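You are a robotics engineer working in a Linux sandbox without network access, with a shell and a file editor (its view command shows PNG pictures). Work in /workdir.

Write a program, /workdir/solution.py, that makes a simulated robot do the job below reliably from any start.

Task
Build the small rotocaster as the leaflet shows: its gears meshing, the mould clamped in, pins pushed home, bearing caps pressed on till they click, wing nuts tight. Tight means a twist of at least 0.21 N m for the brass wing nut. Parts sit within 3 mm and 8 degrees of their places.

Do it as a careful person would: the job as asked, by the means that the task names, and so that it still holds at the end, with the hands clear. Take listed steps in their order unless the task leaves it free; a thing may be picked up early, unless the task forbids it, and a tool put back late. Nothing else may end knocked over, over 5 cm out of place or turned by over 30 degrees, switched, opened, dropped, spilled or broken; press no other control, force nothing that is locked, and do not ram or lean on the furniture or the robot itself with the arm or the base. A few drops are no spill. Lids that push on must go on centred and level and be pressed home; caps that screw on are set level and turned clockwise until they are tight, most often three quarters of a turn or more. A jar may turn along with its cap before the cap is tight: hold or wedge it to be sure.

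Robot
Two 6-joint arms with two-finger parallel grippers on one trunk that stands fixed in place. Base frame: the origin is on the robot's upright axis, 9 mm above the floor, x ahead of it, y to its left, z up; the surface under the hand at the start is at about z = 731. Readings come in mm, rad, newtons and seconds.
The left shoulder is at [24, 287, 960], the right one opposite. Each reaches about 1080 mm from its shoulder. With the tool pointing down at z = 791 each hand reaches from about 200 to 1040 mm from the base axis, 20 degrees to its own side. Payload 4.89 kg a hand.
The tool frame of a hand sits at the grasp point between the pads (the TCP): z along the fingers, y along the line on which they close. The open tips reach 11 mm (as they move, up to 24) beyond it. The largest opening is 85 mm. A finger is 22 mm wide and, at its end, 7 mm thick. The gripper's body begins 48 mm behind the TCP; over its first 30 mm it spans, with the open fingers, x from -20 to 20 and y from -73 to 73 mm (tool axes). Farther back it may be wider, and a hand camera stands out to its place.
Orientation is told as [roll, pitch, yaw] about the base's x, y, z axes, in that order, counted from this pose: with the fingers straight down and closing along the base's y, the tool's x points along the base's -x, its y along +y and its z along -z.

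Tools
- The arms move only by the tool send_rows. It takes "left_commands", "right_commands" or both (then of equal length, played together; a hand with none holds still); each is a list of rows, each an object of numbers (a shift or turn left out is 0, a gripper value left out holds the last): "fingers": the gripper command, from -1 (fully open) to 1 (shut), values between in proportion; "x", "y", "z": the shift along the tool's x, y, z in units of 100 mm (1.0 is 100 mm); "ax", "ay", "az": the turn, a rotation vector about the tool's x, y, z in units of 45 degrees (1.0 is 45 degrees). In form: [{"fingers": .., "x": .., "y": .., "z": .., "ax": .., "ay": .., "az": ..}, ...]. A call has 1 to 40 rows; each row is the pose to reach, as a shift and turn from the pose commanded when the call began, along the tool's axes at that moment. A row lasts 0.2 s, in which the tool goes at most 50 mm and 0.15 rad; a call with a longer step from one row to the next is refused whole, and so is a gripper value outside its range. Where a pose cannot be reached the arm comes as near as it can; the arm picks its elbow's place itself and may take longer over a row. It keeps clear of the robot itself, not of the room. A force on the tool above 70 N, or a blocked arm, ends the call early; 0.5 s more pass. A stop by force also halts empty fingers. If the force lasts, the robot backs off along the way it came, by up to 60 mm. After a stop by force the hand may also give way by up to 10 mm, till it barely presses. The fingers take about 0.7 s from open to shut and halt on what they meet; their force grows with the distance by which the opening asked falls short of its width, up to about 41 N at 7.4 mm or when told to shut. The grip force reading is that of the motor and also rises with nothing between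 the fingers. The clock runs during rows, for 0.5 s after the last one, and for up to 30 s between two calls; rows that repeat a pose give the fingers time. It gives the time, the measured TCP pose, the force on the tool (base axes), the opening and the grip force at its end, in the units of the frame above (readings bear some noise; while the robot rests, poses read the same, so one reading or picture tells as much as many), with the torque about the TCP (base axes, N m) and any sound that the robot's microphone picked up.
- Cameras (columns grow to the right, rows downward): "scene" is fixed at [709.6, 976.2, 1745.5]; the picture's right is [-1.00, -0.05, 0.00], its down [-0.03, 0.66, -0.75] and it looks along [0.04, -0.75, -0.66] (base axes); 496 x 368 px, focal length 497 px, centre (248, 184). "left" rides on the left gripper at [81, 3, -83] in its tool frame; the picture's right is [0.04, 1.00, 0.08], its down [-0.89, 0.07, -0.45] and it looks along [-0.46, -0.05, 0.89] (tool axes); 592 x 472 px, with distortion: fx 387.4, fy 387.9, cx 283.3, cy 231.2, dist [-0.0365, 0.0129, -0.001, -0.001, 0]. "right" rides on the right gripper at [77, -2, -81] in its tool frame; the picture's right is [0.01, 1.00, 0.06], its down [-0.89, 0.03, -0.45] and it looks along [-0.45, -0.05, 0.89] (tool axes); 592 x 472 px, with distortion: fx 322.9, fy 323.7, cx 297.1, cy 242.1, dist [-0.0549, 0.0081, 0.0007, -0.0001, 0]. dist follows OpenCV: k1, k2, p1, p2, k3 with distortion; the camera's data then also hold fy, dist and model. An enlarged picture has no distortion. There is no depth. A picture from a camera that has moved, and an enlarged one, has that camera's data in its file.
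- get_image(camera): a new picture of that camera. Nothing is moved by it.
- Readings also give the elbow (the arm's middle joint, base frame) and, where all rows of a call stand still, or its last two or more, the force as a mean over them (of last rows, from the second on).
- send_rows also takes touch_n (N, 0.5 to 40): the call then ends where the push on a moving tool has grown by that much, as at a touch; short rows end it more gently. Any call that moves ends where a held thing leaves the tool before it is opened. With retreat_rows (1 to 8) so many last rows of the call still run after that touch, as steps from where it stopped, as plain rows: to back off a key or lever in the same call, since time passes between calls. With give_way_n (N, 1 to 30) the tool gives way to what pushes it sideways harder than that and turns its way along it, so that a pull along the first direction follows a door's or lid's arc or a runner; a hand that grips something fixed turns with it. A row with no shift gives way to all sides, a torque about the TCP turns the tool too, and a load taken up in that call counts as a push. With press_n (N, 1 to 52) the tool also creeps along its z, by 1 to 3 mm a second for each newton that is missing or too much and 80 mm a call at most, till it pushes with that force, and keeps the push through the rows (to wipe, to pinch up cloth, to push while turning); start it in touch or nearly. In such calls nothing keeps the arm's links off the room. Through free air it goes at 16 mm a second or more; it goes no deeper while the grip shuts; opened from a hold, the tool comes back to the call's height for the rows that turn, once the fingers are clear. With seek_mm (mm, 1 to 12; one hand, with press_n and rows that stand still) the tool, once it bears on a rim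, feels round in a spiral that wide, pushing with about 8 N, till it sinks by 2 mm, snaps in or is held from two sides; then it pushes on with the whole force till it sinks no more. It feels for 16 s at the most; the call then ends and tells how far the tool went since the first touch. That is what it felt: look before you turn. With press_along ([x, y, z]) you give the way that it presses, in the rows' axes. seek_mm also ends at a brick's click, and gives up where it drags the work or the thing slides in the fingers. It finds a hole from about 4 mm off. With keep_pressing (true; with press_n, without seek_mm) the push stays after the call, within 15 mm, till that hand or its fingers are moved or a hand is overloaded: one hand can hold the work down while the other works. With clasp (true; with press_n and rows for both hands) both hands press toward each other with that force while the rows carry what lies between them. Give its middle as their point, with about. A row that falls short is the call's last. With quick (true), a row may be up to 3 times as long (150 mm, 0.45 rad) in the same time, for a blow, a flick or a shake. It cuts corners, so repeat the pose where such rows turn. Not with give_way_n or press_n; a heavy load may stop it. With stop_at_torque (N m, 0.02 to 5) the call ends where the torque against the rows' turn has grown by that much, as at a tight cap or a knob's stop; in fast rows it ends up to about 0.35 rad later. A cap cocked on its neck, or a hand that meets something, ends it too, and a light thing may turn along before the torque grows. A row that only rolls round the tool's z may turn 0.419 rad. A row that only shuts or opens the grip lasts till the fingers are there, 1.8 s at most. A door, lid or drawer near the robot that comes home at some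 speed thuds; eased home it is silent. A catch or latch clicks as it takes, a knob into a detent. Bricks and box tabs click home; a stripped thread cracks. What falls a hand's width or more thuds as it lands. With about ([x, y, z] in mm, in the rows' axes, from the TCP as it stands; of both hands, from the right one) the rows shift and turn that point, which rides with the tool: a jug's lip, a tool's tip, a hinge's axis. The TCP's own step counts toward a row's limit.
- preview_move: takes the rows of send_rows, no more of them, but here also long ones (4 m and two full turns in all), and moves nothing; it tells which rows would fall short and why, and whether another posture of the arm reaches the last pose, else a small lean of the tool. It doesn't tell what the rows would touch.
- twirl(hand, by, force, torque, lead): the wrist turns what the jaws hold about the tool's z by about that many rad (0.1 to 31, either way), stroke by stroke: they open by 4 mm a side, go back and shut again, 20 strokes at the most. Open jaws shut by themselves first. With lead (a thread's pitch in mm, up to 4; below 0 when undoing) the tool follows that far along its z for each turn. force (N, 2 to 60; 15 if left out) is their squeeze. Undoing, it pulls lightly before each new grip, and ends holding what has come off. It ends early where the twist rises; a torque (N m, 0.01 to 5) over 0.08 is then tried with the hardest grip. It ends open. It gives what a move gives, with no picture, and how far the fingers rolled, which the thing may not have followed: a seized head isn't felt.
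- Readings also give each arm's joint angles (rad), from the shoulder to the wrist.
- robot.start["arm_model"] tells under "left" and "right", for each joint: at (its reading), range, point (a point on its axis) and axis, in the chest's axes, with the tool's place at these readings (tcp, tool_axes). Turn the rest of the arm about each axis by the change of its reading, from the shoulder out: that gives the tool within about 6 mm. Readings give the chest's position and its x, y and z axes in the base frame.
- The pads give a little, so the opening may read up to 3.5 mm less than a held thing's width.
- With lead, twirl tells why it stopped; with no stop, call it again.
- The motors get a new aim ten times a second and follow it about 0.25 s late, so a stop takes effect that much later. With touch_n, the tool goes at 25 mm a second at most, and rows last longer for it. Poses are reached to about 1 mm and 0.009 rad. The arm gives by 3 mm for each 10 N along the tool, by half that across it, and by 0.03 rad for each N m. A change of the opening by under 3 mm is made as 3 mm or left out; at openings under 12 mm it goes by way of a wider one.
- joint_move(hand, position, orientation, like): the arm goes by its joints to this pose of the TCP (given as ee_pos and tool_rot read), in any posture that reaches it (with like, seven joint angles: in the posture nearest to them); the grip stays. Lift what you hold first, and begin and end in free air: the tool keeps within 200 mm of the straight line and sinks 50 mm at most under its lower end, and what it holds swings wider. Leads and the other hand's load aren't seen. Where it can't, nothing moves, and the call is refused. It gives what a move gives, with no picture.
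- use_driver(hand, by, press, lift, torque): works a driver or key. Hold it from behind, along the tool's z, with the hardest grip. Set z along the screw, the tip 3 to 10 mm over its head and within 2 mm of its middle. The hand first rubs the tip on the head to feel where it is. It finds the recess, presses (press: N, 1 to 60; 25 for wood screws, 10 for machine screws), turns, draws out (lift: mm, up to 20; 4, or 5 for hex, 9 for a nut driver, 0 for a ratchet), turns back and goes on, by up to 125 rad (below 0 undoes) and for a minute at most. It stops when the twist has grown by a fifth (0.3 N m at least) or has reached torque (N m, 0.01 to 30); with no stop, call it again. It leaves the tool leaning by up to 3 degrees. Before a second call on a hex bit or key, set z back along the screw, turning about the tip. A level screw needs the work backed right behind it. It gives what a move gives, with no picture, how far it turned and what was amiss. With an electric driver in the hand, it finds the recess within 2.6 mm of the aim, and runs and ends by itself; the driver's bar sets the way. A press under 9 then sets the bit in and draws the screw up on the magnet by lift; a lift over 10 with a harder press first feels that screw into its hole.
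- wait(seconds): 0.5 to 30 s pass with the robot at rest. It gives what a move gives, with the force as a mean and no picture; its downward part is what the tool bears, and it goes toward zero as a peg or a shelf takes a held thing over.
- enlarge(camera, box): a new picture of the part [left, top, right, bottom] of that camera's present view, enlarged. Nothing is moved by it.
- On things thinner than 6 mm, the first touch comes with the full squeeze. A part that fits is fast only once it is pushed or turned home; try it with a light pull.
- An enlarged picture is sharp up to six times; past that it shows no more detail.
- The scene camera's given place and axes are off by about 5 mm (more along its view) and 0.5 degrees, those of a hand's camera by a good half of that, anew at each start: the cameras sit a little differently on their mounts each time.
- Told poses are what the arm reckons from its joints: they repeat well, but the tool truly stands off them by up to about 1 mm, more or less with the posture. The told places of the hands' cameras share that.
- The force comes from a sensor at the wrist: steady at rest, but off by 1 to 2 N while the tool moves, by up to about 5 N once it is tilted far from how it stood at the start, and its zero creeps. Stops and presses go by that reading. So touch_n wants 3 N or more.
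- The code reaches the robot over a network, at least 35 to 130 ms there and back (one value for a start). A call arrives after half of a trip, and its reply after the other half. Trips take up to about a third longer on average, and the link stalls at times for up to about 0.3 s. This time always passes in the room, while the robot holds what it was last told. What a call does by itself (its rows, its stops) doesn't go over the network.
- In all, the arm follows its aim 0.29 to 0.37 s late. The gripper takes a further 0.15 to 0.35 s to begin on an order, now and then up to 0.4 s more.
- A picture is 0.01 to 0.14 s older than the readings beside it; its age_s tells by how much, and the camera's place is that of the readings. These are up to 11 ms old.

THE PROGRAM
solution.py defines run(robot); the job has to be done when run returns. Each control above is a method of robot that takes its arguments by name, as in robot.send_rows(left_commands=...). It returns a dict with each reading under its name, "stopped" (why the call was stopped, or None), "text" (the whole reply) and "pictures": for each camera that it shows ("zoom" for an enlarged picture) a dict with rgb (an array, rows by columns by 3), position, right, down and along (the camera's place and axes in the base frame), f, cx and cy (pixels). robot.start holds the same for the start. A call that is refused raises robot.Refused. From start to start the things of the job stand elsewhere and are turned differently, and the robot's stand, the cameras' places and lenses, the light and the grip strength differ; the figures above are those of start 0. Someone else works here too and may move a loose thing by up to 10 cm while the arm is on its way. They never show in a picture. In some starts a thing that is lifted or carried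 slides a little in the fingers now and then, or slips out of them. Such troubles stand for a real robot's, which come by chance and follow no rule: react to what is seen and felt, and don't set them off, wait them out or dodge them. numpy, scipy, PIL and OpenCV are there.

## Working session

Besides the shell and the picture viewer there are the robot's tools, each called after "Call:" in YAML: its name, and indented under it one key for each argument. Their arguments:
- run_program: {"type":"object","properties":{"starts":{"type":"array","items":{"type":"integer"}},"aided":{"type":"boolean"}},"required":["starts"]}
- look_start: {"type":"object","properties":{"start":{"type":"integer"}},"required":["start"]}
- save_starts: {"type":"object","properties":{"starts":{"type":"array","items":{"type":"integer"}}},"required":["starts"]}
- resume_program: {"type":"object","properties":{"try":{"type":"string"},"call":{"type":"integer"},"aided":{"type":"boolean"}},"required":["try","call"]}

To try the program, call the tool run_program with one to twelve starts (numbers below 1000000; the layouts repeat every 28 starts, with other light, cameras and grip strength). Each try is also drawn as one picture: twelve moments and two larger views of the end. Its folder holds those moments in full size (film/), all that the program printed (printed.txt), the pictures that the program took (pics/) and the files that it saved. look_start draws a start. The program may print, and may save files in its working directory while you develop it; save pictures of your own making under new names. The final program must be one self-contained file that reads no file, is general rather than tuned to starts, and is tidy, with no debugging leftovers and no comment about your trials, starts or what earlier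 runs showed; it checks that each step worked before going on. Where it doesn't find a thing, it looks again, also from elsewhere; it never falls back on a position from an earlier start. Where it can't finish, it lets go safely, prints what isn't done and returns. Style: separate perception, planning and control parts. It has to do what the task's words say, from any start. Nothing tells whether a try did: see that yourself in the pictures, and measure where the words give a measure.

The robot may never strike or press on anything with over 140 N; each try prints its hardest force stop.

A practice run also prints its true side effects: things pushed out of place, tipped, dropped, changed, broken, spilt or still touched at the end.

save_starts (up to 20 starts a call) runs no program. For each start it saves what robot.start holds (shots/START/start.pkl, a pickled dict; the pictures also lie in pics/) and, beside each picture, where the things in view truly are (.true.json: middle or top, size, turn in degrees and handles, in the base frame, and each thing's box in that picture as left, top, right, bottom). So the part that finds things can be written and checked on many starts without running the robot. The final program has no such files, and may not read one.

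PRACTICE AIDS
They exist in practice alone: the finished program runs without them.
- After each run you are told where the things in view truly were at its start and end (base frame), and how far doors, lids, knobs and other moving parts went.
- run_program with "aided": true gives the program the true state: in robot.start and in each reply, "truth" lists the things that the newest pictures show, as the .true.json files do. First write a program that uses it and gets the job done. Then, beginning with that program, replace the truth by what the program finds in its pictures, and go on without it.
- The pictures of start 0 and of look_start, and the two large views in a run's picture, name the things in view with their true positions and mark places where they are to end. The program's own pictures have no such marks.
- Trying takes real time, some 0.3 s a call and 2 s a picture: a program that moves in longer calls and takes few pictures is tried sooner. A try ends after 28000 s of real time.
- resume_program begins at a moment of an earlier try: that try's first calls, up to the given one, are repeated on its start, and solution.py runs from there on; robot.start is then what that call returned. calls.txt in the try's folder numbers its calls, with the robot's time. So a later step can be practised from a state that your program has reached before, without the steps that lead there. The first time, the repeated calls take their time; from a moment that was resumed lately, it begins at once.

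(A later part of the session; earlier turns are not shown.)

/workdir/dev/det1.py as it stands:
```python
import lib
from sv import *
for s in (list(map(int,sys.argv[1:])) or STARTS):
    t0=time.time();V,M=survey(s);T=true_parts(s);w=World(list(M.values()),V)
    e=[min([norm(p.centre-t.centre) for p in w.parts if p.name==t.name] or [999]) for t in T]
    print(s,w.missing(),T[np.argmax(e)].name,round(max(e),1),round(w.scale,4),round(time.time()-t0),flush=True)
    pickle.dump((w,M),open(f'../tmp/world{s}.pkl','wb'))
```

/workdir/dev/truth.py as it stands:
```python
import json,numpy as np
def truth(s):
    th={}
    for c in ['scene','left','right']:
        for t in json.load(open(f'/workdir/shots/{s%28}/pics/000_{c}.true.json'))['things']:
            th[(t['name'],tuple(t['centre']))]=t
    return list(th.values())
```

```bash
cd /workdir; cat src/55_*.py src/57_*.py
```

```text
# ======================================================================================================================
# Planning: grasps, and places to set parts down
# ======================================================================================================================

APPROACH, LIFT = 55.0, 30.0
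TIP_ROOM = 1.3
BRACING_WIDTH = 32.0


@dataclass
class Grasps:
    """Ways to hold a part: the tool's poses in its frame, the widths held and how poor each is.

    With a skew, the hand comes turned about the upright, and the closing fingers turn the part into line.
    """
    frames: np.ndarray
    widths: np.ndarray
    costs: np.ndarray
    points: np.ndarray
    skews: np.ndarray

    def __getitem__(self, index):
        return Grasps(self.frames[index], self.widths[index], self.costs[index], self.points[index], self.skews[index])

    def tools(self, frame, skewed=False):
        tools = frame @ self.frames
        if skewed:
            pivots, spins = apply(frame, self.points), turns(self.skews[..., None] * Z)
            tools[..., :3, 3] -= pivots
            tools[..., :3, :] = spins @ tools[..., :3, :]
            tools[..., :3, 3] += pivots
        return tools

    def lowest(self, frame):
        """The height of the gripper's lowest point for each grasp on a part at the frame."""
        tools = self.tools(frame)
        heights = tools[:, 2, 3].copy()
        for width in np.unique(self.widths):
            corners = gripper_boxes(round(width)).corners.reshape(-1, 3)
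            heights[self.widths == width] += (tools[self.widths == width, 2, :3] @ corners.T).min(1)
        return heights


@lru_cache(maxsize=None)
def all_grasps(name, scale, skews, offsets):
    pinches = {}
    for pinch, same in itertools.product(KIT[name].pinches, Part(name, scale, np.eye(4)).same_poses(np.eye(4))):
        point, axis = apply(same, np.multiply(pinch.point, scale)), same[:3, :3] @ pinch.axis
        pinches[tuple(np.r_[point, np.abs(axis)].round(1))] = replace(pinch, point=point, axis=axis)
    rows = []
    for pinch, side, angle in itertools.product(pinches.values(), SIDES, range(0, 360, 10)):
        closing = side * pinch.axis
        pointing = turn(angle * DEG * closing) @ frame_along(closing)[:, 0]
        axes = np.stack([cross(closing, pointing), closing, pointing], 1)
        depths, width = [depth for depth in (11, 8, 6, 4, 2, 0, -2.5) if depth >= pinch.depth], pinch.width * scale
        for depth, skew, offset in itertools.product(depths, skews, offsets):
            rows.append((pose(pinch.point + axes @ (offset, 0, depth - tip_reach(width)), axes), width,
                         pinch.cost + (11 - depth + abs(offset)) / 6 + 12 * abs(skew), pinch.point, skew))
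    return Grasps(*map(np.array, zip(*rows)))


def grasps_of(part, skews=(0.0,), offsets=(0,)):
    return all_grasps(part.name, round(part.scale, 4), skews, offsets)


@dataclass
class Station:
    """A grasp at work in one place: the part's pose, the tool's, the opening for coming and going, and its cost."""
    frame: np.ndarray
    tool: np.ndarray
    opening: float
    cost: float


@dataclass
class Transfer:
    """How an arm takes a part and where it puts it: into a seat, or else aside."""
    arm: object
    part: Part
    grasp: Grasps
    pick: Station
    put: Station
    seat: Seat = None

    @property
    def cost(self):
        return self.grasp.costs + self.pick.cost + self.put.cost


@dataclass
class Place:
    """A pose at which an arm is to take or leave a part, which leaves or comes by the lead.

    The hand needs so much room there, may lean and roll so far, and hold widths in a range. A lasting place must
    still be within reach once the whole machine stands.
    """
    world: World
    arm: object
    part: Part
    frame: np.ndarray
    lead: np.ndarray
    is_pick: bool = False
    is_lasting: bool = False
    room: float = 2.5
    lean: float = np.pi / 2
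    roll: float = np.pi
    widths: tuple = (0, WIDEST)

    @cached_property
    def obstacles(self):
        to_come = [working_room(self.world.base.at(self.world.site), with_hands=False)] * self.is_lasting
        return Boxes.join([self.world.obstacles([self.part], with_table=False), *to_come])

    def costs(self, grasps):
        """What each grasp costs here, by the arm's reach and the table alone."""
        model, tools = self.arm.model, grasps.tools(self.frame, self.is_pick)
        led = tools.copy()
        led[:, :3, 3] += self.lead
        sound = ((grasps.lowest(self.frame) > self.world.floor + TIP_ROOM) & (model.slack(led) > 0)
                 & (model.slack(backed_off(tools, APPROACH)) > 0) & (-tools[:, 2, 2] > np.cos(self.lean) - 1e-3)
                 & (model.roll(tools) < self.roll) & (grasps.widths == np.clip(grasps.widths, *self.widths)))
        return np.where(sound, strain(model, tools) + self.arm.dislike(tools), np.inf)

    def station(self, grasp, cost):
        """The grasp at work here, or None where there is no room for it."""
        tool, own = grasp.tools(self.frame, self.is_pick), self.part.at(self.frame).boxes
        if gripper_boxes(round(grasp.widths + 3)).moved(grasp.frames).gap(self.part.shape.boxes, 2) < 0.5:
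            return None
        skew = abs(grasp.skews) * self.is_pick
        if skew and self.part.at(tool @ inverse(grasp.frames)).boxes.gap(self.obstacles, 6) < 5:
            return None
        for spare in (18, 11, 6, 4):
            opening = grasp.widths / np.cos(skew) + 22 * np.tan(skew) + spare
            if opening > WIDEST or gripper_boxes(round(opening)).moved(tool).gap(own, 3) < 1.5:
                continue
            if all(self.arm.body(at, opening).gap(self.obstacles, 5) > self.room for at in (
                    tool, backed_off(tool, APPROACH / 2), backed_off(tool, APPROACH), shifted(tool, self.lead))):
                return Station(self.frame, tool, opening, cost)
        return None

    def best(self, grasps, most):
        """The cheapest grasps that have room here, one for each way of pointing, with their stations."""
        costs, chosen = self.costs(grasps), {}
        for k in np.argsort(costs + grasps.costs)[:min(np.isfinite(costs).sum(), 1500)]:
            key = tuple(np.r_[grasps.frames[k, :3, 1:3].ravel(), grasps.skews[k]].round(2))
            if len(chosen) < most and key not in chosen and (station := self.station(grasps[k], costs[k])):
                chosen[key] = k, station
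        return grasps[[k for k, _ in chosen.values()]], [station for _, station in chosen.values()]


def pick_place(world, arm, part, is_lasting=False):
    return Place(world, arm, part, part.pose, LIFT * Z, is_pick=True, is_lasting=is_lasting)


def standing_grasps(part, skews=(0.0,)):
    """The grasps with which the part can stand upright on the table."""
    grasps = grasps_of(part, skews)
    return grasps[grasps.lowest(laid_down(part, np.eye(3), np.zeros(3)).pose) > TIP_ROOM]


def stays_in_reach(world, arms, part):
    """Whether the part can still be taken once the whole machine stands."""
    return any(pick_place(world, arm, part, is_lasting=True).best(grasps_of(part), 1)[1] for arm in arms)


def seat_places(world, arm, part, seat):
    host = world.host(seat)
    if seat.backing and seat.direction(host)[1] * arm.model.side > 0:
        return []
    lead = -seat.direction(host) * (seat.depth + 20)
    limits = {"lean": 0.05, "roll": -1.8, "widths": (10, 20)} if seat.name == "wing nut" else {"lean": 1.0}
    return [Place(world, arm, part, frame, lead, room=1.2, **limits) for frame in seat.poses(part, host)]


def cheapest_transfer(pairs, seat=None, limit=7.5, tries=700):
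    """The cheapest transfer among pairs of places to pick from and to put at, or None."""
    part = pairs[0][0].part
    grasps = grasps_of(part)
    costs = np.array([(pick.costs(grasps), put.costs(grasps)) for pick, put in pairs])
    totals = costs.sum(1) + grasps.costs
    for index in np.argsort(totals, axis=None)[:min((totals < limit).sum(), tries)]:
        pair, k = np.unravel_index(index, totals.shape)
        pick = pairs[pair][0].station(grasps[k], costs[pair, 0, k])
        put = pick and pairs[pair][1].station(grasps[k], costs[pair, 1, k])
        if put:
            return Transfer(pairs[pair][0].arm, part, grasps[k], pick, put, seat)
    return None


def transfer_to_seat(world, arms, part, seat):
    pairs = [(pick_place(world, arm, part), put) for arm in arms for put in seat_places(world, arm, part, seat)]
    return cheapest_transfer(pairs, seat)


def transfer_along_table(world, arms, part, frame):
    return cheapest_transfer([[Place(world, arm, part, end, Z) for end in (part.pose, frame)] for arm in arms])


def has_room(world, arm, tool):
    """Whether the arm can take a pose without touching anything but its load."""
    return arm.model.slack(tool) > 0 and arm.body(tool).gap(world.obstacles([arm.held]), 2) > -0.5


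def bracing(world, transfer):
    """The station at which the other arm's finger tips stand right behind the seat's backing, or None."""
    arm, way = transfer.arm.other, transfer.seat.direction(world.host(transfer.seat))
    touch = apply(world.base.pose, np.multiply(transfer.seat.backing, world.scale)) + 1.5 * way
    obstacles = Boxes.join([world.obstacles([transfer.part]), transfer.arm.body(transfer.put.tool)])
    stations = []
    for lean, skew, side in itertools.product(range(20, 61, 10), (0, 10, -10, 20, -20), SIDES):
        closing = side * turn(skew * DEG * way) @ unit(cross(Z, way))
        pointing = turn(lean * DEG * side * closing) @ cross(side * closing, way)
        tool = pose(touch - tip_reach(BRACING_WIDTH) * pointing + 11 * cross(pointing, side * closing),
                    np.stack([cross(closing, pointing), closing, pointing], 1))
        if all(arm.model.slack(at) > 0 and arm.body(at, BRACING_WIDTH).gap(obstacles, 5) > 2.5
               for at in (shifted(tool, back * way) for back in (3, 15, LIFT))):
            stations.append(Station(world.base.pose, tool, BRACING_WIDTH, strain(arm.model, tool)))
    return min(stations, key=lambda station: station.cost, default=None)


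def free_spots(world, part, toward, attitude=np.eye(3), is_lasting=True):
    """Yields lists of poses at which the part can stand apart from all else, those near a point first.

    A spot that needn't last may lie in the room for the work, and for a small part in the middle of the base.
    """
    others = world.obstacles([part], with_table=False)
    kept_free = Boxes.join([swept_room(world.base, world.site), working_room(world.base.at(world.site))])
    places = np.array([(x, y, world.floor) for x in range(560, 1020, 25) for y in range(-900, 901, 25)])
    crowded = world.table.covered(world.besides(part), 30)
    places = places[~crowded[tuple(world.table.grid.index(places).T)] & (world.table.room_at(places[:, None]) > 40)]
    places = [(place, others) for place in sorted(places, key=lambda place: norm(place[:2] - toward[:2]))]
    if not is_lasting and part.shape.radius < 40:
        places.insert(0, (apply(world.base.pose, 20 * world.scale * Z), world.obstacles([part, world.base], False)))
    rim, apart = 25 if attitude[2, 2] > 0.95 else 80, 28 if part.shape.radius < 110 else 15
    for position, others in places:
        spots = [laid_down(part, turn(yaw * DEG * Z) @ attitude, position) for yaw in range(0, 360, 30)]
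        spots = [spot.pose for spot in spots if world.table.room_at(spot.corners) > rim
                 and (not is_lasting or spot.boxes.gap(kept_free) > 12) and spot.boxes.gap(others) > apart]
        if spots:
            yield spots


def resting_attitude(part, grip, width):
    """The attitude nearest to upright in which a part can be let down on the table with a grip."""
    for tilt, same in itertools.product(np.linspace(0, np.pi, 37), part.same_poses(np.eye(4))):
        closing, pointing = (same @ grip)[:3, 1:3].T
        attitude = turn(tilt * unit(cross(pointing, -Z) + 1e-3 * closing)) @ same[:3, :3]
        tool = laid_down(part, attitude, np.zeros(3)).pose @ grip
        if tool[2, 2] < -0.4 and gripper_boxes(round(width)).moved(tool).reach(-Z) < 7:
            break
    return attitude


def disorder(part, attitude):
    """How far from upright a part is in an attitude, and above all once it has fallen from there onto a face."""
    ups = np.array([frame[2, :3] for frame in part.same_poses(pose(rotation=attitude))])
    up = ups[ups[:, 2].argmax()]
    fallen = unit((unit(up / (part.shape.high - part.shape.low))) ** 5)
    return np.arccos(np.clip([up[2], fallen[2]], -1, 1)) @ (0.3, 0.7)


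def resting_station(world, arm, part, grip, width):
    """A station at which the arm can let the part down as nearly upright as the grip allows, or None."""
    obstacles, opening = world.obstacles([part], with_table=False), min(WIDEST, width + 12)
    attitude, toward = resting_attitude(part, grip, width), np.r_[720, part.centre[1]]
    for spots in itertools.islice(free_spots(world, part, toward, attitude), 150):
        frame = min(spots, key=lambda spot: strain(arm.model, spot @ grip))
        tool = frame @ grip
        tool = shifted(tool, max(0, world.floor + TIP_ROOM + arm.body(tool, opening).reach(-Z),
                                 world.floor + TIP_ROOM + arm.body(tool, width).reach(-Z)) * Z)
        if all(arm.model.slack(at) > 10 and arm.body(at, opening).gap(obstacles, 6) > 5
               for at in (tool, shifted(tool, LIFT * Z), backed_off(tool, APPROACH))):
            return Station(frame, tool, opening, 0)
    return None


def transfer_over(world, arms, part):
    """A transfer that turns a fallen part as far toward upright as one grip can, and leaves the rest to its weight."""
    options = []
    for arm in arms:
        grasps, stations = pick_place(world, arm, part).best(grasps_of(part, offsets=(0, 8, -8)), 40)
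        for k, station in enumerate(stations):
            tilt = disorder(part, resting_attitude(part, grasps.frames[k], grasps.widths[k]))
            options.append((station.cost + grasps.costs[k] + 8 * tilt, arm, grasps[k], station))
    for _, arm, grasp, station in sorted(options, key=lambda option: option[0])[:5]:
        if put := resting_station(world, arm, part, grasp.frames, grasp.widths):
            return Transfer(arm, part, grasp, station, put)
    return None


def transfer_aside(world, arms, part, seat=None):
    """A transfer to a free spot on the table: one from which the part can go to the seat, or else a handy one."""
    def choices(places, grasps, most):
        return [entry for place in places if (entry := (place.arm, *place.best(grasps, most)))[2]]

    def cheapest(entries, spot):
        options = []
        for arm, grasps, stations in entries:
            place = Place(world, arm, part, spot, LIFT * Z, is_lasting=not seat, room=4)
            options += [(cost + grasps.costs[k] + stations[k].cost, place, grasps[k], stations[k], cost)
                        for k, cost in enumerate(place.costs(grasps)) if cost < np.inf]
        for _, place, grasp, station, cost in sorted(options, key=lambda option: option[0])[:6]:
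            if there := place.station(grasp, cost):
                return Transfer(place.arm, part, grasp, station, there)
        return None

    part.pose = max(part.same_poses(part.pose), key=lambda frame: frame[2, 2].round(1))
    plain, starts = standing_grasps(part), [pick_place(world, arm, part) for arm in arms]
    picks = choices(starts, plain, 60) or choices(starts, standing_grasps(part, (-0.25, 0.25, -0.5, 0.5)), 60)
    sequels = seat and choices([place for arm in arms for place in seat_places(world, arm, part, seat)], plain, 20)
    if not picks or seat and not sequels:
        return None
    best, least = None, np.inf
    toward = np.r_[700, 0] if seat else np.r_[min(part.centre[0], 750), part.centre[1]]
    for count, spots in enumerate(free_spots(world, part, toward, is_lasting=not seat)):
        for spot in spots:
            first = cheapest(picks, spot)
            second = first and first.cost < least and (cheapest(sequels, spot) if seat else first.put)
            if second and first.cost + second.cost + count / 20 < least:
                best, least = first, first.cost + second.cost + count / 20
        if least < 4 + count / 3:
            break
    return best


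def working_room(base, with_hands=True):
    """The room that the machine takes up, with that of the hands at work on its ends."""
    solids = [box(356, 206, (0, 250)), box(356, 256, (90, 250))]
    if with_hands:
        solids += [box(440, 90, (26, 70)), box(520, 60, (26, 70)), box(540, 110, (70, 110)), box(590, 190, (110, 250))]
    boxes = Boxes.of(solids)
    return replace(boxes, centres=boxes.centres * base.scale, halves=boxes.halves * base.scale).moved(base.pose)


def swept_room(base, site):
    return Boxes.join([working_room(base.at(between(base.pose, site, share)), False) for share in np.linspace(0, 1, 5)])
# ======================================================================================================================
# Planning: the order of the transfers, and the machine's site
# ======================================================================================================================

def parts_in(world, room):
    return sorted((part for part in world.loose() if part.boxes.gap(room, 2) < 0), key=lambda part: -part.shape.radius)


def freeing_transfers(world, arms, parts, seat=None):
    """Yields transfers that take one of the parts to a free spot, or else one of their neighbours."""
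    yield from (transfer_aside(world, arms, part, seat) for part in parts)
    yield from (transfer_over(world, arms, part) for part in parts if not part.is_upright)
    for other in sorted(world.loose(), key=lambda other: other.shape.radius):
        if other not in parts and any(other.boxes.gap(part.boxes) < 15 for part in parts):
            yield transfer_aside(world, arms, other)
    yield from (transfer_over(world, arms, part) for part in parts if part.is_upright)


def tidying_transfers(world, arms, seat):
    """Yields transfers for the parts that are in the way of the work, or would get out of reach."""
    stranded = (part for part in world.loose() if part.name != seat.name and not stays_in_reach(world, arms, part))
    for part in itertools.chain(parts_in(world, working_room(world.base)), stranded):
        if world.moved.count(part.name) < 3 * part.kind.count and not world.has_gone_in(part):
            yield transfer_aside(world, arms, part) or not part.is_upright and transfer_over(world, arms, part)


def transfers_for(world, arms, seat):
    """Yields transfers that get the work on toward filling a seat, the best first; None for each that is impossible."""
    way_to_site = 0 if world.built else norm(world.base.corners - world.base.at(world.site).corners).max()
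    if way_to_site > 25:
        if blockers := parts_in(world, swept_room(world.base, world.site)):
            yield from freeing_transfers(world, arms, blockers)
        else:
            yield transfer_along_table(world, arms, world.base, world.site)
        if way_to_site > 70:
            return
    world.site = world.base.pose
    started = [part for part in world.loose(seat.name) if seat.guides(part, world.host(seat))]
    parts = started or [part for part in world.loose(seat.name) if not world.has_gone_in(part)]
    direct = min(filter(None, (transfer_to_seat(world, arms, part, seat) for part in parts)),
                 key=lambda transfer: transfer.cost, default=None)
    yield from (transfer for transfer in tidying_transfers(world, arms, seat)
                if not (transfer and direct and transfer.part is direct.part))
    yield direct
    if not started:
        yield from freeing_transfers(world, arms, parts, seat)


def next_transfer(world, arms, seat):
    return next(filter(None, transfers_for(world, arms, seat)), None)


def rehearse(world, arms, site):
    """Goes through the job in the mind, with the base drawn to a site, and tells what it costs."""
    world, cost = copy.deepcopy(world), 0
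    world.site = site
    for seat in SEATS:
        while seat not in world.built and world.loose(seat.name) and world.host(seat):
            transfer = next_transfer(world, arms, seat)
            if not transfer or len(world.moved) > 20 or transfer.seat and seat.backing and not bracing(world, transfer):
                return 1000 * (len(SEATS) - len(world.built))
            transfer.part.pose = transfer.put.frame
            cost += transfer.cost ** 2 / 8
            if transfer.seat:
                world.built[seat] = transfer.part
            elif transfer.part is not world.base:
                world.moved.append(transfer.part.name)
                cost += 1 + (transfer.part.shape.radius / 60) ** 2
    return cost


def likely_sites(world, arms):
    """Poses for the base, the crank's end to the left, as (rough cost, unease of the arms there, pose)."""
    studs, ends = (world.scale * np.array([point, np.multiply(point, (-1, -1, 1))])
                   for point in ((0, 47, 230), (200, 0, 150)))
    for x, y, yaw in itertools.product(range(660, 881, 20), range(-250, 251, 25), range(70, 111, 5)):
        site = pose((x, y, world.floor), turn(yaw * DEG * Z))
        slack = min(*(max(arm.model.slack(tool_down(stud)) for arm in arms) for stud in apply(site, studs)),
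                    *(arm.model.slack(tool_down(end)) + 15 for arm, end in zip(arms, apply(site, ends))))
        if slack > 25 and world.table.room_at(world.base.at(site).corners) > 20:
            unease = max(0, 90 - slack) / 25 + ((y + 40) / 120) ** 2 + ((yaw - 90) / 20) ** 2
            blockers = parts_in(world, Boxes.join([swept_room(world.base, site), working_room(world.base.at(site))]))
            yield unease + sum(0.6 + (part.shape.radius / 70) ** 2 for part in blockers), unease, site


def choose_site(world, arms):
    """Rehearses the job for some unlike sites, and gives the one at which it goes best."""
    tried = []
    for _, unease, site in sorted(likely_sites(world, arms), key=lambda entry: entry[0]):
        if all(norm(world.base.at(site).corners - world.base.at(other).corners).max() > 50 for _, other in tried):
            tried.append((2 * unease + rehearse(world, arms, site), site))
            trace("site", site[:2, 3], np.arctan2(site[1, 0], site[0, 0]) / DEG, unease, tried[-1][0])
        if len(tried) > 12 or sum(cost < 1000 for cost, _ in tried) > 2:
            break
    return min(tried, key=lambda entry: entry[0], default=(0, world.base.pose))[1]
```

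```bash
cd /workdir; cat src/60_*.py src/65_*.py
```

```text
# ======================================================================================================================
# Control: the arms
# ======================================================================================================================

MOST_ROWS = 40


def steps_between(start, goal, shift=ROW_SHIFT, angle=ROW_TURN):
    """Poses, one to a row, on the straight way from the start to the goal."""
    way = difference(goal, start)
    count = int(max(norm(way[:3]) / shift, norm(way[3:]) / angle)) + 1
    return [between(start, goal, (k + 1) / count) for k in range(count)]


class Arm:
    """One arm with its gripper and its camera. The aim is its commanded pose, the tool its measured one."""

    def __init__(self, rig, hand):
        self.rig, self.hand = rig, hand
        self.model = ArmModel(hand, rig.robot.start)
        self.held, self.hold, self.dropped = None, None, None
        self.whim = np.zeros((3, 3))
        self.read(rig.robot.start)
        self.aim = self.tool
        self.camera = Camera()
        self.lens = View(rig.robot.start["pictures"][hand], self.camera, None)
        self.mount = inverse(self.tool) @ self.lens.told

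    def read(self, reply):
        self.tool = tool_down(reply[f"{self.hand}_ee_pos"], *reply[f"{self.hand}_tool_rot"])
        self.width = reply[f"{self.hand}_width"]
        self.force = np.array(reply.get(f"{self.hand}_mean force", reply[f"{self.hand}_wrist_force"]))
        self.torque = np.array(reply[f"{self.hand}_wrist_torque"])
        self.carry_along()

    def carry_along(self):
        if self.held:
            self.held.pose = self.tool @ self.hold

    def take(self, part):
        """Notes that the part, as it now stands, rides with the tool."""
        self.held, self.hold = part, inverse(self.tool) @ part.pose

    @property
    def roll(self):
        return self.model.roll(self.tool)

    @property
    def other(self):
        return next(arm for arm in self.rig.arms if arm is not self)

    @property
    def eye(self):
        return (self.tool @ self.mount)[:3, 3]

    def faces(self, point):
        """Whether the point is near the middle of the camera's view."""
        return unit(apply(inverse(self.tool @ self.mount), point))[2] > 0.99

    def dislike(self, tools):
        """A cost by the tool's attitude. Its whim is drawn anew after a setback, so that a new try goes another way."""
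        return np.sum(tools[..., :3, :3] * self.whim, (-2, -1))

    def body(self, tool=None, width=None):
        tool, width = self.tool if tool is None else tool, self.width if width is None else width
        return Boxes.join([gripper_boxes(round(width)).moved(tool), self.model.links(tool)])

    def rows(self, poses, opening=None):
        rows = []
        for frame in poses:
            step = inverse(self.aim) @ frame
            values = np.r_[step[:3, 3] / 100, turn_vector(step[:3, :3]) / (45 * DEG)]
            rows.append(dict(zip(("x", "y", "z", "ax", "ay", "az"), values.tolist())))
            if opening is not None:
                rows[-1]["fingers"] = float(np.clip(1 - 2 * opening / WIDEST, -1, 1))
        return rows

    def follow(self, poses, opening=None, rest=0, **options):
        """Goes through the poses, one to a row, and rests for some rows. Tells why it was stopped, if it was."""
        return self.rig.follow({self: poses + poses[-1:] * rest}, opening, **options)

    def move(self, goal, speed=ROW_SHIFT, **options):
        """Takes the aim straight to the goal, at so many mm a row."""
        return self.follow(steps_between(self.aim, goal, speed, min(ROW_TURN, speed / 150)), **options)

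    def steer(self, goal, speed=15, rest=2, **options):
        """Takes the measured tool, which must be at rest, straight to the goal."""
        self.aim = self.tool
        return self.move(goal, speed, rest=rest, **options)

    def settle(self, goal, point, way, tolerance=0.3):
        """Steers to the goal, and comes anew till a point in the tool's frame is true across the way.

        The arm leaves out very small changes and lands a little differently each time.
        """
        self.steer(goal)
        for count in range(8):
            off = difference(goal, self.tool, point)[:3]
            if norm(cross(off, way)) < tolerance * (1 + count / 8):
                break
            aim = shifted(self.aim, 0.6 * off)
            self.follow([shifted(aim, 2 - 3 * way)] * 2 + [aim], rest=1)

    def way_left(self, home, way):
        return way @ difference(home, self.tool)[:3]

    def advance(self, home, way, beyond, **options):
        """Goes slowly along a way, without any change across it, to a little beyond a pose."""
        return self.shift(way * (self.way_left(home, way) + beyond), 2, **options)

    def seek(self, way):
        """Feels round for the hole on whose rim the held part bears."""
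        self.follow([self.aim] * 3, press_n=10, seek_mm=4, press_along=(way @ self.aim[:3, :3]).tolist())
        trace("seek", self.rig.robot.text)
        self.aim = self.tool

    def push(self, way, force, until=None):
        """Pushes ever harder, up to a force or till a sound is heard, and eases off. Tells whether it was heard."""
        free, heard = self.force, bool(until) and until in self.rig.heard
        for _ in range(30):
            load = free - self.force
            if heard or load @ way > force:
                break
            give = 0.1 * cross(way, cross(way, load))
            self.shift(way * np.clip(0.4 * (force - load @ way), 1.5, 5) + give, 3, rest=1)
            heard = bool(until) and until in self.rig.heard
        trace("pushed", free - self.force, heard)
        for _ in range(8):
            if (load := (free - self.force) @ way) > 6:
                self.shift(-0.27 * load * way, 5, rest=1)
        return heard

    def draw(self, way, force):
        """Pulls the held part along a way, with no more than a force, and tells whether it came along."""
        start, free = self.aim, self.force
        if stopped := self.shift(way, 10, touch_n=force):
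            self.move(start, 10, rest=1)
        trace("drawn", free - self.force, bool(stopped))
        return not stopped

    def spin(self, angle, speed, **options):
        """Rolls the tool about its own axis, by so many rad a row."""
        angles = np.linspace(0, angle, int(np.ceil(abs(angle) / speed)) + 1)[1:]
        return self.follow([self.aim @ pose(rotation=turn(step * Z)) for step in angles], **options)

    def shift(self, way, speed=15, **options):
        return self.move(shifted(self.aim, way), speed, **options)

    def set_fingers(self, opening):
        return self.follow([self.aim] * 2, opening)

    def look(self, points=None, margin=12.0):
        """A view of all that the camera sees, or one enlarged about the given points."""
        low, high = np.zeros(2), self.lens.size
        if points is not None:
            local = apply(inverse(self.tool @ self.mount @ self.camera.frame), points)
            scale = self.lens.focal / np.maximum(local[:, 2:], 20)
            low, high = (np.clip(pick((local[:, :2] + way * margin) * scale, 0) + self.lens.middle, 0, self.lens.size)
                         for pick, way in ((np.min, -1), (np.max, 1)))
            half = self.lens.size * max(*((high - low) / self.lens.size), 1 / 6) / 2
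            middle = np.clip((low + high) / 2, half, self.lens.size - half)
            low, high = middle - half, middle + half
        reply = self.rig.robot.enlarge(camera=self.hand, box=[round(float(v)) for v in (*low, *high)])
        picture = reply["pictures"]["zoom"]
        self.tool = camera_frame(picture) @ inverse(self.mount)
        self.carry_along()
        return View(picture, self.camera, Boxes.join([arm.body() for arm in self.rig.arms]))


class Rig:
    """The robot with its two arms."""

    def __init__(self, robot):
        self.robot = robot
        self.arms = [Arm(self, hand) for hand in HANDS]
        self.heard = ""

    def call(self, control, **arguments):
        try:
            reply = getattr(self.robot, control)(**arguments)
        except self.robot.Refused as refusal:
            raise Setback(f"the robot refused a move: {refusal}") from refusal
        for arm in self.arms:
            arm.read(reply)
        self.heard = reply["text"].partition("heard:")[2]
        trace("reply", reply["stopped"], self.heard)
        for arm in self.arms:
            if arm.held and (arm.width < 2 or f"({arm.hand} hand): the held thing left" in reply["text"]):
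                arm.held, arm.dropped, arm.aim = None, arm.held, arm.tool
                raise Setback(f"the {arm.dropped.name} has slipped out of the fingers")
        return reply["stopped"]

    def follow(self, ways, opening=None, **options):
        """Plays the arms' lists of poses together."""
        length = max(map(len, ways.values()))
        for first in range(0, length, MOST_ROWS):
            pieces = {arm: (way + way[-1:] * (length - len(way)))[first:first + MOST_ROWS] for arm, way in ways.items()}
            stopped = self.call("send_rows", **options,
                                **{f"{arm.hand}_commands": arm.rows(piece, opening) for arm, piece in pieces.items()})
            for arm, piece in pieces.items():
                arm.aim = arm.tool if stopped else piece[-1]
            if stopped:
                return stopped
        return None
# ======================================================================================================================
# Control: going places and looking
# ======================================================================================================================

# Poses of the left tool, mirrored for the right one, from which the table is looked over: place and told angles.
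SURVEY = [
    (735, 140, 1090, 0, 10, 0), (835, 150, 1055, 0, -3, 0), (840, 400, 1055, 0, -3, 0), (840, 650, 1055, 0, -3, 0),
    (735, 650, 1090, 0, 10, 0), (735, 390, 1090, 0, 10, 0), (640, 330, 980, 0, -45, 0), (740, 330, 990, 0, 0, 95),
    (760, 330, 990, 0, 0, 160), (740, 400, 990, -15, 0, -90), (760, 260, 1000, 25, 15, 0),
]


def survey(rig):
    """Looks the table over with both hands' cameras."""
    views = []
    for stop in SURVEY:
        ways = {}
        for arm in rig.arms:
            side = arm.model.side
            x, y, z, *angles = np.multiply(stop, (1, side, 1, side * DEG, DEG, side * DEG))
            goal = tool_down((x, y, z), *angles)
            ways[arm] = glide(arm.model, arm.aim, goal) + [goal] * 3
        if rig.follow(ways):
            raise Setback("an arm was stopped while the table was looked over")
        views += [arm.look() for arm in rig.arms]
    return views


class Scout:
    """Takes the arms from place to place, and keeps what is known of the parts up to date."""

    def __init__(self, arms, world):
        self.arms, self.world = arms, world

    def try_travel(self, arm, goal, opening=None, roundabout=True):
        """Takes the arm to the goal if there is a clear way, and tells whether there was."""
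        route = Surroundings(self.world, arm).route(goal, opening, roundabout)
        trace("route", self.world, arm, goal, opening, route)
        if route and (stopped := arm.follow(route, opening, rest=2)):
            raise Setback(f"the {arm.hand} arm was stopped on its way: {stopped}")
        return bool(route)

    def park(self, arm):
        goal = parking_pose(arm, self.world.floor)
        return norm(difference(goal, arm.aim)) < 5 or self.try_travel(arm, goal)

    def travel(self, arm, goal, opening=None):
        """Takes the arm to the goal; unless there is a plain way, the other arm is first taken away."""
        if not self.try_travel(arm, goal, opening, roundabout=False):
            self.park(arm.other)
            if not self.try_travel(arm, goal, opening):
                raise Setback(f"there is no clear way for the {arm.hand} arm")

    def face(self, arm, focus, distance, worth):
        """Takes the arm's camera to a good place to see a point from, and tells whether it got there."""
        poses = viewing_poses(self.world, arm, focus, distance, worth)
        return any(self.try_travel(arm, tool) for tool in itertools.islice(poses, 6))

    def look_round(self, focus, spread, distance, count=3):
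        """Views from several sides of what lies within a spread about a point."""
        arm = min(self.arms, key=lambda arm: norm(arm.model.root - focus))
        self.park(arm.other)
        views, corners = [], focus + spread * np.r_[np.eye(3), -np.eye(3)]
        while len(views) < count:
            worth = searching_worth(self.world, focus, spread / 2, [view.eye for view in views])
            if not self.face(arm, focus, distance, worth):
                break
            views.append(arm.look(corners))
        return views

    def search(self, name, place):
        """Looks for a missing part round a place, and then closely at what seems to be it."""
        world = self.world
        views = self.look_round(np.r_[place[:2], world.floor + 35], 250, 400)
        trace("dump", world, name, place, views)
        if len(views) > 1:
            world.review(views)
            if part := world.spot(name, views, place):
                top = np.r_[part.centre[:2], part.boxes.reach(Z) - 2]
                world.add_stray(part, self.look_round(top, 1.3 * part.shape.radius, 200 + part.shape.radius) or views)

    def search_last_places(self):
        """Looks for the parts that have gone missing, round where they were last."""
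        world = self.world
        for part in list(world.lost):
            if part.name in world.missing():
                self.search(part.name, part.centre)
        world.lost = [part for part in world.lost if part.name in world.missing()]

    def search_all_over(self, name):
        for place in self.world.table.spread_places():
            if not self.world.loose(name):
                self.search(name, place)
        if not self.world.loose(name):
            raise Setback(f"the {name} wasn't found")
```

```bash
cd /workdir; cat src/70_*.py src/80_*.py
```

```text
# ======================================================================================================================
# Control: taking parts, setting them down and fitting them in
# ======================================================================================================================

HOVER = 6.0
MOST_WEIGHT = 14.0
CAP_FORCE = 55.0
NUT_TWIST = 0.4
NUT_PITCH = 1.0
NUT_OPENING = 40.0


class Handler(Scout):
    """Moves parts about on the table."""

    def grip(self, transfer, is_loose=True):
        """Closes the fingers on the part; on a loose one once a close look has shown that it is still there."""
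        arm, part, grasp = transfer.arm, transfer.part, transfer.grasp
        self.travel(arm, backed_off(transfer.pick.tool, APPROACH), transfer.pick.opening)
        if is_loose:
            self.world.confirm(part, arm.look(part.corners, 20))
        moved = difference(part.pose, transfer.pick.frame, grasp.points)
        if norm(moved[:3]) > 3 or norm(moved[3:]) > 0.1:
            raise Setback(f"the {part.name} has shifted")
        tool = grasp.tools(part.pose, skewed=True)
        if not (arm.steer(backed_off(tool, 35), rest=0) or arm.move(tool, touch_n=8)):
            arm.set_fingers(0)
            trace("grip", part.name, arm.hand, arm.width - grasp.widths, transfer.cost, grasp.costs, np.arccos(-0.99999 * tool[2, 2]) / DEG)
            if -3 < arm.width - grasp.widths < 2:
                part.pose = arm.tool @ inverse(grasp.frames)
                return arm.take(part)
        self.release(arm, max(transfer.pick.opening, arm.width + 6))
        if part in self.world.loose():
            self.world.forget(part)
        raise Setback(f"the fingers didn't close properly on the {part.name}")

    def carry(self, transfer, lead):
        """Takes the part to where its way into its new place begins."""
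        arm, part = transfer.arm, transfer.part
        self.grip(transfer)
        if not arm.draw(LIFT * Z, MOST_WEIGHT):
            self.release(arm, transfer.pick.opening)
            self.world.forget(part)
            raise Setback(f"the {part.name} is caught on something")
        self.travel(arm, shifted(transfer.put.tool, lead))

    def back_off(self, arm):
        arm.move(within_reach(arm.model, backed_off(arm.aim, APPROACH)), rest=2)
        arm.aim = arm.tool

    def release(self, arm, opening):
        arm.held = None
        if arm.width < opening - 1:
            arm.set_fingers(opening)
        self.back_off(arm)

    def set_down(self, arm, station):
        """Lowers the held part, which may have slid in the fingers, till it touches the table, and lets go."""
        part = arm.held
        if not arm.steer(shifted(station.tool, 16 * Z), rest=0, touch_n=5):
            arm.shift(-18 * Z, 2, touch_n=4)
        self.release(arm, station.opening)
        part.pose = station.frame
        if abs(part.pose[2, 2]) < 0.999:
            return self.world.forget(part)
        self.world.confirm(part, arm.look(part.corners, 20))

    def move_aside(self, transfer):
        self.world.moved.append(transfer.part.name)
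        self.carry(transfer, LIFT * Z)
        self.set_down(transfer.arm, transfer.put)

    def put_away(self, arm):
        """Sets what the arm holds down on a free spot."""
        if not (station := resting_station(self.world, arm, arm.held, inverse(arm.hold), arm.width)):
            raise Setback(f"there is no place to set the {arm.held.name} down")
        self.travel(arm, shifted(station.tool, LIFT * Z))
        self.set_down(arm, station)

    def free_hands(self):
        for arm in self.arms:
            if arm.held:
                self.put_away(arm)
            if arm.dropped:
                trace("dropped", arm.dropped.name, arm.dropped.centre - Z * self.world.floor)
                if arm.dropped is not self.world.base:
                    self.world.forget(arm.dropped)
                arm.dropped = None
                self.back_off(arm)

    def slide(self, transfer):
        """Draws a part over the table to its new place."""
        arm, part = transfer.arm, transfer.part
        self.park(arm.other)
        self.grip(transfer)
        stopped = arm.move(shifted(transfer.put.tool, Z), 8, touch_n=30)
        self.release(arm, transfer.put.opening)
        self.world.confirm(part, arm.look())
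        if stopped:
            self.world.review(self.look_round(part.centre, 250, 400))
            raise Setback(f"the {part.name} met something on its way")


class Fitter(Handler):
    """Builds parts onto the machine. While one hand brings a part, the other's camera watches from the side."""

    def watch(self, arm, part, seat):
        host = self.world.host(seat)
        worth = measuring_worth(self.world, arm, [part, host], seat.mouth(host))
        if not self.face(arm.other, seat.mouth(host), 260, worth):
            raise Setback(f"the {seat.name}'s seat can't be watched")

    def measure(self, arm, part, seat):
        """Finds the part, held or in its seat, and the machine in both hands' views. Tells whether that went well."""
        host = self.world.host(seat)
        points = np.r_[part.corners, part.at(seat.frame(host)).corners]
        own, other = arm.look(points), arm.other.look(points)
        trace("dump", self.world, part, arm.tool if arm.held else SEATS.index(seat), own, other)
        guesses = guesses_in_hand(part, arm.tool) if arm.held else guesses_in_seat(part, seat, host)
        return self.world.measure(part, guesses, own, other)

    def home(self, arm, seat):
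        """The tool's pose with the held part home."""
        return arm.held.nearest_pose(seat.poses(arm.held, self.world.host(seat))) @ inverse(arm.hold)

    def line_up(self, arm, seat):
        """Brings the held part right before its seat, and gives the tool's pose with the part home."""
        part, host = arm.held, self.world.host(seat)
        self.watch(arm, part, seat)
        for count in range(4):
            if not self.measure(arm, part, seat):
                self.world.locate_machine([arm.look(), arm.other.look()])
                raise Setback(f"the {part.name} and its seat weren't seen well")
            arm.take(part)
            home, way = self.home(arm, seat), seat.direction(host)
            goal = shifted(home, -way * (seat.depth * host.scale + HOVER))
            if not has_room(self.world, arm, home):
                raise Setback(f"the {part.name} has slid too far in the fingers")
            nose = apply(inverse(home) @ seat.frame(host), np.multiply(seat.nose, host.scale))
            off = difference(arm.tool, goal, nose)
            trace("line up", off[:3], off[3:] / DEG)
            if count and norm(cross(off[:3], way)) < 0.45 and norm(off[3:]) < 0.01 + 0.5 / part.shape.radius:
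                break
            arm.settle(goal, nose, way)
        return home

    @contextmanager
    def braced(self, transfer):
        """Keeps the other arm's finger tips behind the machine, for a seat that needs a backing."""
        if not transfer.seat.backing:
            yield
            return
        arm, way = transfer.arm.other, transfer.seat.direction(self.world.host(transfer.seat))
        station = bracing(self.world, transfer)
        if not (station and self.try_travel(arm, shifted(station.tool, LIFT * way), station.opening)):
            raise Setback("the machine can't be held from behind")
        arm.steer(station.tool, 6)
        yield
        arm.shift(LIFT * way)

    def enter(self, arm, seat, home, may_seek):
        """Takes the held part into its seat till it meets something, and tells whether it is past the rim."""
        way, depth = seat.direction(self.world.host(seat)), seat.depth * self.world.scale
        arm.advance(home, way, 2.5, touch_n=6)
        trace("in", difference(arm.tool, home)[:3])
        if arm.way_left(home, way) < (depth + 3 if seat.name == "wing nut" else depth - min(5, depth / 2)):
            return True
        if may_seek and seat.name != "wing nut":
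            arm.seek(way)
            return self.enter(arm, seat, home, False)
        return False

    def make_fast(self, arm, seat, home):
        """Brings a part that has gone in all the way home."""
        way = seat.direction(self.world.host(seat))
        if seat.name.endswith("cap"):
            self.click(arm, way, home)
        elif seat.name == "wing nut":
            self.screw(arm, seat, 2 * np.pi * (arm.way_left(home, way) - 0.6) / NUT_PITCH)
        else:
            if seat.backing:
                arm.push(way, 12)
            if arm.way_left(home, way) > 1.5:
                arm.push(way, 50 if seat.backing else 25)

    def click(self, arm, way, home):
        """Presses the held cap on till it clicks. One that stays silent is tried with a light pull.

        If that takes it off although it was right down, it is the wrong way up.
        """
        if arm.push(way, CAP_FORCE, until="snap"):
            return
        cap, was_down = arm.held, arm.way_left(home, way) < 0.5
        if arm.draw(-LIFT * way, 5):
            if was_down:
                cap.pose = cap.turned(cap.pose, UPSIDE_DOWN)
                arm.take(cap)
            raise Setback(f"the {cap.name} doesn't click")

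    def screw(self, arm, seat, angle):
        """Turns the held nut on by an angle, in strokes of half a turn. Ends where it is tight, and tells whether."""
        nut, stud = arm.held, seat.frame(self.world.host(seat))[:3, 3]
        self.park(arm.other)
        if nut.pose[2, 3] - stud[2] > 4:
            arm.shift(-2 * Z)
            angles = np.arange(0, max(0.1, ROLL_LIMIT - 0.1 - arm.roll), 0.13)
            arm.follow([nudged(arm.aim, np.r_[0, 0, 0, -step * Z], stud) for step in angles])
            angle -= angles[-1]
        arm.held, centred = None, np.r_[nut.centre[:2], stud[2] + 2 + tip_reach(arm.width)]
        arm.set_fingers(NUT_OPENING)
        arm.steer(arm.model.tool(centred, -Z, arm.roll))
        stopped = is_tight = False
        while angle > 0.3 and not is_tight:
            if arm.roll > ROLL_LIMIT - 1:
                arm.set_fingers(NUT_OPENING)
                arm.spin(-np.pi, 0.4)
            if arm.width > NUT_OPENING - 5:
                arm.set_fingers(0)
            if arm.width < 10:
                break
            before = arm.roll
            is_tight = stopped and self.tighten(arm)
            if not is_tight:
                stopped = arm.spin(min(angle, ROLL_LIMIT - 0.1 - arm.roll), 0.3, stop_at_torque=0.08)
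            angle -= max(arm.roll - before, 0.3)
        nut.pose = pose(stud, arm.tool[:3, :3] @ UPSIDE_DOWN @ turn(0.4 * bool(is_tight) * Z))
        arm.set_fingers(NUT_OPENING)
        return bool(is_tight)

    def tighten(self, arm):
        """Turns on in small steps. The pads slip on the hub of a seated nut till they meet its wings."""
        twists = []
        for count in range(18):
            arm.spin(0.035, 0.035, rest=1)
            twists.append(arm.torque[2])
            if twists[-1] > NUT_TWIST or count > 3 and max(twists[-3:]) < 0.045:
                break
        trace("twists", np.array(twists))
        return twists[-1] > NUT_TWIST

    def check_seated(self, arm, part, seat):
        """Looks how the part that the arm has let go sits, and counts it as built on if it is home."""
        world, host = self.world, self.world.host(seat)
        world.built.pop(seat, None)
        if not arm.other.faces(seat.mouth(host)):
            self.watch(arm, part, seat)
        if not self.measure(arm, part, seat):
            world.forget(part)
            raise Setback(f"the {part.name} wasn't seen in its seat")
        trace("seated", part.name, seat.offset(part, host)[:3], seat.offset(part, host)[3:] / DEG)
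        if not seat.holds(part, host):
            raise Setback(f"the {part.name} isn't home")
        world.built[seat] = part

    def fit_in(self, transfer):
        """Takes the part to its seat and makes it fast there; where it catches on the rim, it is lined up anew."""
        arm, seat = transfer.arm, transfer.seat
        self.carry(transfer, -seat.direction(self.world.host(seat)) * (seat.depth + 20))
        for count in range(3):
            home = self.line_up(arm, seat)
            before = arm.tool
            with self.braced(transfer):
                if self.enter(arm, seat, home, may_seek=count or seat.backing):
                    self.make_fast(arm, seat, home)
                    self.release(arm, transfer.put.opening)
                    break
                arm.steer(before, 5)
        else:
            raise Setback(f"the {seat.name} didn't go in")
        self.check_seated(arm, transfer.part, seat)

    def finish(self, transfer):
        """Grips a part that has gone part of the way into its seat, and brings it home."""
        arm, seat = transfer.arm, transfer.seat
        self.travel(arm, backed_off(transfer.pick.tool, APPROACH), transfer.pick.opening)
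        with self.braced(transfer):
            self.grip(transfer, is_loose=False)
            self.make_fast(arm, seat, self.home(arm, seat))
            self.release(arm, transfer.pick.opening)
        self.check_seated(arm, transfer.part, seat)

    def turn_tight(self, transfer):
        """Grips a nut that has been run down, and turns it till it is tight."""
        self.grip(transfer, is_loose=False)
        is_tight = self.screw(transfer.arm, transfer.seat, 40)
        self.release(transfer.arm, NUT_OPENING)
        self.check_seated(transfer.arm, transfer.part, transfer.seat)
        if not is_tight:
            raise Setback("a wing nut didn't get tight")
# ======================================================================================================================
# The job
# ======================================================================================================================

MOST_SETBACKS_IN_A_ROW, MOST_STEPS = 10, 120


class Job:
    """Works through the leaflet, each time doing the first thing that is left to do."""

    def __init__(self, robot):
        self.rig = Rig(robot)
        self.arms = self.rig.arms
        self.world = self.fitter = None
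        self.tight_nuts = []
        self.is_checked = False

    def look_over(self):
        world = World([arm.camera for arm in self.arms], survey(self.rig))
        world.site = choose_site(world, self.arms)
        self.world, self.fitter = world, Fitter(self.arms, world)

    def advance(self, seat):
        """Does the next thing toward filling the seat."""
        world, fitter = self.world, self.fitter
        self.is_checked = False
        if not world.loose(seat.name):
            fitter.search_all_over(seat.name)
        elif not (transfer := next_transfer(world, self.arms, seat)):
            raise Setback(f"there is no way to get the {seat.name} to its seat")
        elif transfer.part is world.base:
            fitter.slide(transfer)
        elif not transfer.seat:
            fitter.move_aside(transfer)
        elif world.has_gone_in(transfer.part):
            fitter.finish(transfer)
        else:
            fitter.fit_in(transfer)

    def tighten(self, seat):
        if not (transfer := transfer_to_seat(self.world, self.arms, self.world.built[seat], seat)):
            raise Setback("a wing nut can't be reached")
        self.fitter.turn_tight(transfer)
        self.tight_nuts.append(transfer.part)

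    def check(self):
        self.world.review(self.fitter.look_round(self.world.base.centre + 90 * Z, 220, 400, count=4))
        self.is_checked = True

    def left_to_do(self):
        """The steps that are left, as (what it is, how it is done). Both nuts are run down, then tightened."""
        if not self.world:
            return [("find the parts and build the machine", self.look_over)]
        steps = []
        for seat in SEATS:
            if seat is SEATS[-1]:
                steps += [("tighten a wing nut", partial(self.tighten, nut)) for nut in reversed(SEATS)
                          if nut.name == "wing nut" and self.world.built.get(nut) not in self.tight_nuts]
            if seat not in self.world.built:
                steps.append((f"fit the {seat.name}", partial(self.advance, seat)))
        return steps + [("check the machine", self.check)] * (not self.is_checked)

    def work(self):
        setbacks = 0
        for _ in range(MOST_STEPS):
            trace("checkpoint", self)
            count = len(self.left_to_do())
            try:
                if self.world:
                    self.fitter.free_hands()
                    self.fitter.search_last_places()
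                if not self.left_to_do():
                    return
                self.left_to_do()[0][1]()
                setbacks *= len(self.left_to_do()) == count
            except Setback as setback:
                trace("setback", setback)
                setbacks += 1
                if setbacks > MOST_SETBACKS_IN_A_ROW:
                    raise
            for arm in self.arms:
                arm.whim = DICE.normal(0, 0.3 * min(setbacks // 2, 2), (3, 3))
        raise Setback("the work got no further")

    def withdraw(self):
        """Sets down what the hands hold and takes them away from the work."""
        if self.fitter:
            self.fitter.free_hands()
            for arm in 2 * self.arms:
                self.fitter.park(arm)


def run(robot):
    job = Job(robot)
    for step in (job.work, job.withdraw):
        try:
            step()
        except Setback as setback:
            print(f"Stopped: {setback}.")
    left = [what for what, _ in job.left_to_do()]
    print(f"Not done: {', '.join(left)}." if left else "The rotocaster is built.")
```

```bash
cd /workdir; cat dev/ed.py; cat det1.py; cat plan1.py; cat dev/lib.py
```

```text
import glob
def sub(prefix,old,new,count=1):
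    p=glob.glob(f'/workdir/src/{prefix}*.py')[0] if prefix[0].isdigit() else prefix;s=open(p).read()
    assert old in s,('missing',p,old[:60]); assert count!=1 or s.count(old)==1,('ambiguous',p,old[:60])
    open(p,'w').write(s.replace(old,new))
def redef(prefix,head,new):
    """replace the def/class starting with head (incl. indentation) by new"""
    p=glob.glob(f'/workdir/src/{prefix}*.py')[0];L=open(p).read().split('\n')
    I=[i for i,l in enumerate(L) if l.startswith(head)];assert len(I)==1,(head,I);i=I[0];ind=len(head)-len(head.lstrip());j=i+1
    while j<len(L) and (not L[j].strip() or len(L[j])-len(L[j].lstrip())>ind): j+=1
    while not L[j-1].strip(): j-=1
    if not new:
        while not L[i-1].strip(): i-=1
    L[i:j]=new.strip('\n').split('\n') if new else [];open(p,'w').write('\n'.join(L))
import glob,pickle,sys,time,os,json,traceback
sys.path.insert(0,'/workdir/dev')
for _f in sorted(glob.glob(os.environ.get('SRC','/workdir/src')+'/*.py')): exec(compile(open(_f).read(),_f,'exec'))
from mont import montage
from truth import truth
np.set_printoptions(suppress=True,linewidth=160,precision=2)
cv2.setNumThreads(1)
T0=time.time()
class Counted:
    """robot wrapper that counts calls"""
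    n=0;t=0;stop=99;live=False;text='';log=None;setbacks=[];hook=None;quiet=False
    def __init__(s,r): s.r=r;s.start=r.start;s.Refused=r.Refused;Counted.live=True;Counted.log=open('log.txt','w')
    def __getattr__(s,k):
        if k.startswith('_'): raise AttributeError(k)
        def f(**a):
            if Counted.hook: Counted.hook(k,a)
            o=getattr(s.r,k)(**a);Counted.n+=1;Counted.t=o.get('t',Counted.t);Counted.text=o['text'];return o
        return f
    def __reduce__(s): return (int,())
class Halt(BaseException): pass
def overlay(v,parts):
    im=v.rgb[...,::-1].copy()
    for p in parts:
        P,_=visible_edges(v,p,parts,min(-q.boxes.reach(-Z) for q in parts))
        for u in v.project(apply(p.pose,P)): cv2.circle(im,tuple((u*16).astype(int).tolist()),12,(255,0,255),-1,cv2.LINE_AA,4)
    return im
def say(*a):
    if not Counted.quiet: print(f'[{Counted.n}]',*[round(float(x),2) if isinstance(x,(float,np.floating)) else x for x in a],flush=True,file=Counted.log or sys.stdout)
def trace(*a):
    a=list(a)
    if a[0]=='reply':
        if not (a[2] or a[1] and 'as was asked' not in a[1] and 'torque' not in a[1]): return
        a=[(a[1] or '')[:90],a[2].split('\n')[0]]
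    if a[0]=='dump':
        if Counted.live: pickle.dump(a[1:],open(f'd{Counted.n:04d}.pkl','wb'))
        return
    if a[0]=='route':
        _,w,arm,goal,opening,route=a
        if route: return
        s=Surroundings(w,arm);a=['no route',arm.hand,s.gap(arm.aim,opening),s.gap(goal,opening),goal[:3,3]]
    if a[0]=='seek': a=['seek',' '.join(l for l in a[1].split('\n') if not l.startswith(('left_','right_','chest','t:')))[:300]]
    if a[0]=='setback': Counted.setbacks.append(f'{Counted.n}:{a[1]}'[:60]);a=['SETBACK',a[1]]
    if a[0]=='checkpoint':
        j=a[1];k=len(j.world.built) if j.world else -1;Counted.job=j
        if Counted.live: pickle.dump((j,Counted.n),open(f'ck{Counted.n:04d}.pkl','wb'))
        say(f'== built {k} t {Counted.t:.0f} real {time.time()-T0:.0f}',*(j.world.missing() if j.world else []))
        if k>=Counted.stop: raise Halt
        return
    for i,x in enumerate(a):
        if isinstance(x,list) and x and isinstance(x[0],View):
            if Counted.live:
                n=f'v{Counted.n:04d}';cv2.imwrite(n+'.jpg',np.hstack([cv2.resize(overlay(v,a[i+1]),(640,510),interpolation=cv2.INTER_AREA) for v in x]))
            a[i:]=[]
            break
    say(*a)
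def dev_run(robot,resume=None,stop=99):
    global Job
    Counted.stop=stop;robot=Counted(robot);Real=Job
    if resume:
        job,Counted.n=pickle.load(open(resume,'rb'));job.rig.robot=robot
        def Job(r):
            globals()['Job']=Real;return job
    try: run(robot)
    except Halt: pass
    except Exception:
        say(traceback.format_exc());print('CRASH',traceback.format_exc()[-400:])
    print(f'calls {Counted.n} t {Counted.t:.0f} real {time.time()-T0:.0f} setbacks {len(Counted.setbacks)}')
def seat_no(k): return SEATS[k]
Seat.__reduce__=lambda s:(seat_no,(SEATS.index(s),))cat: det1.py: No such file or directory
cat: plan1.py: No such file or directory
```

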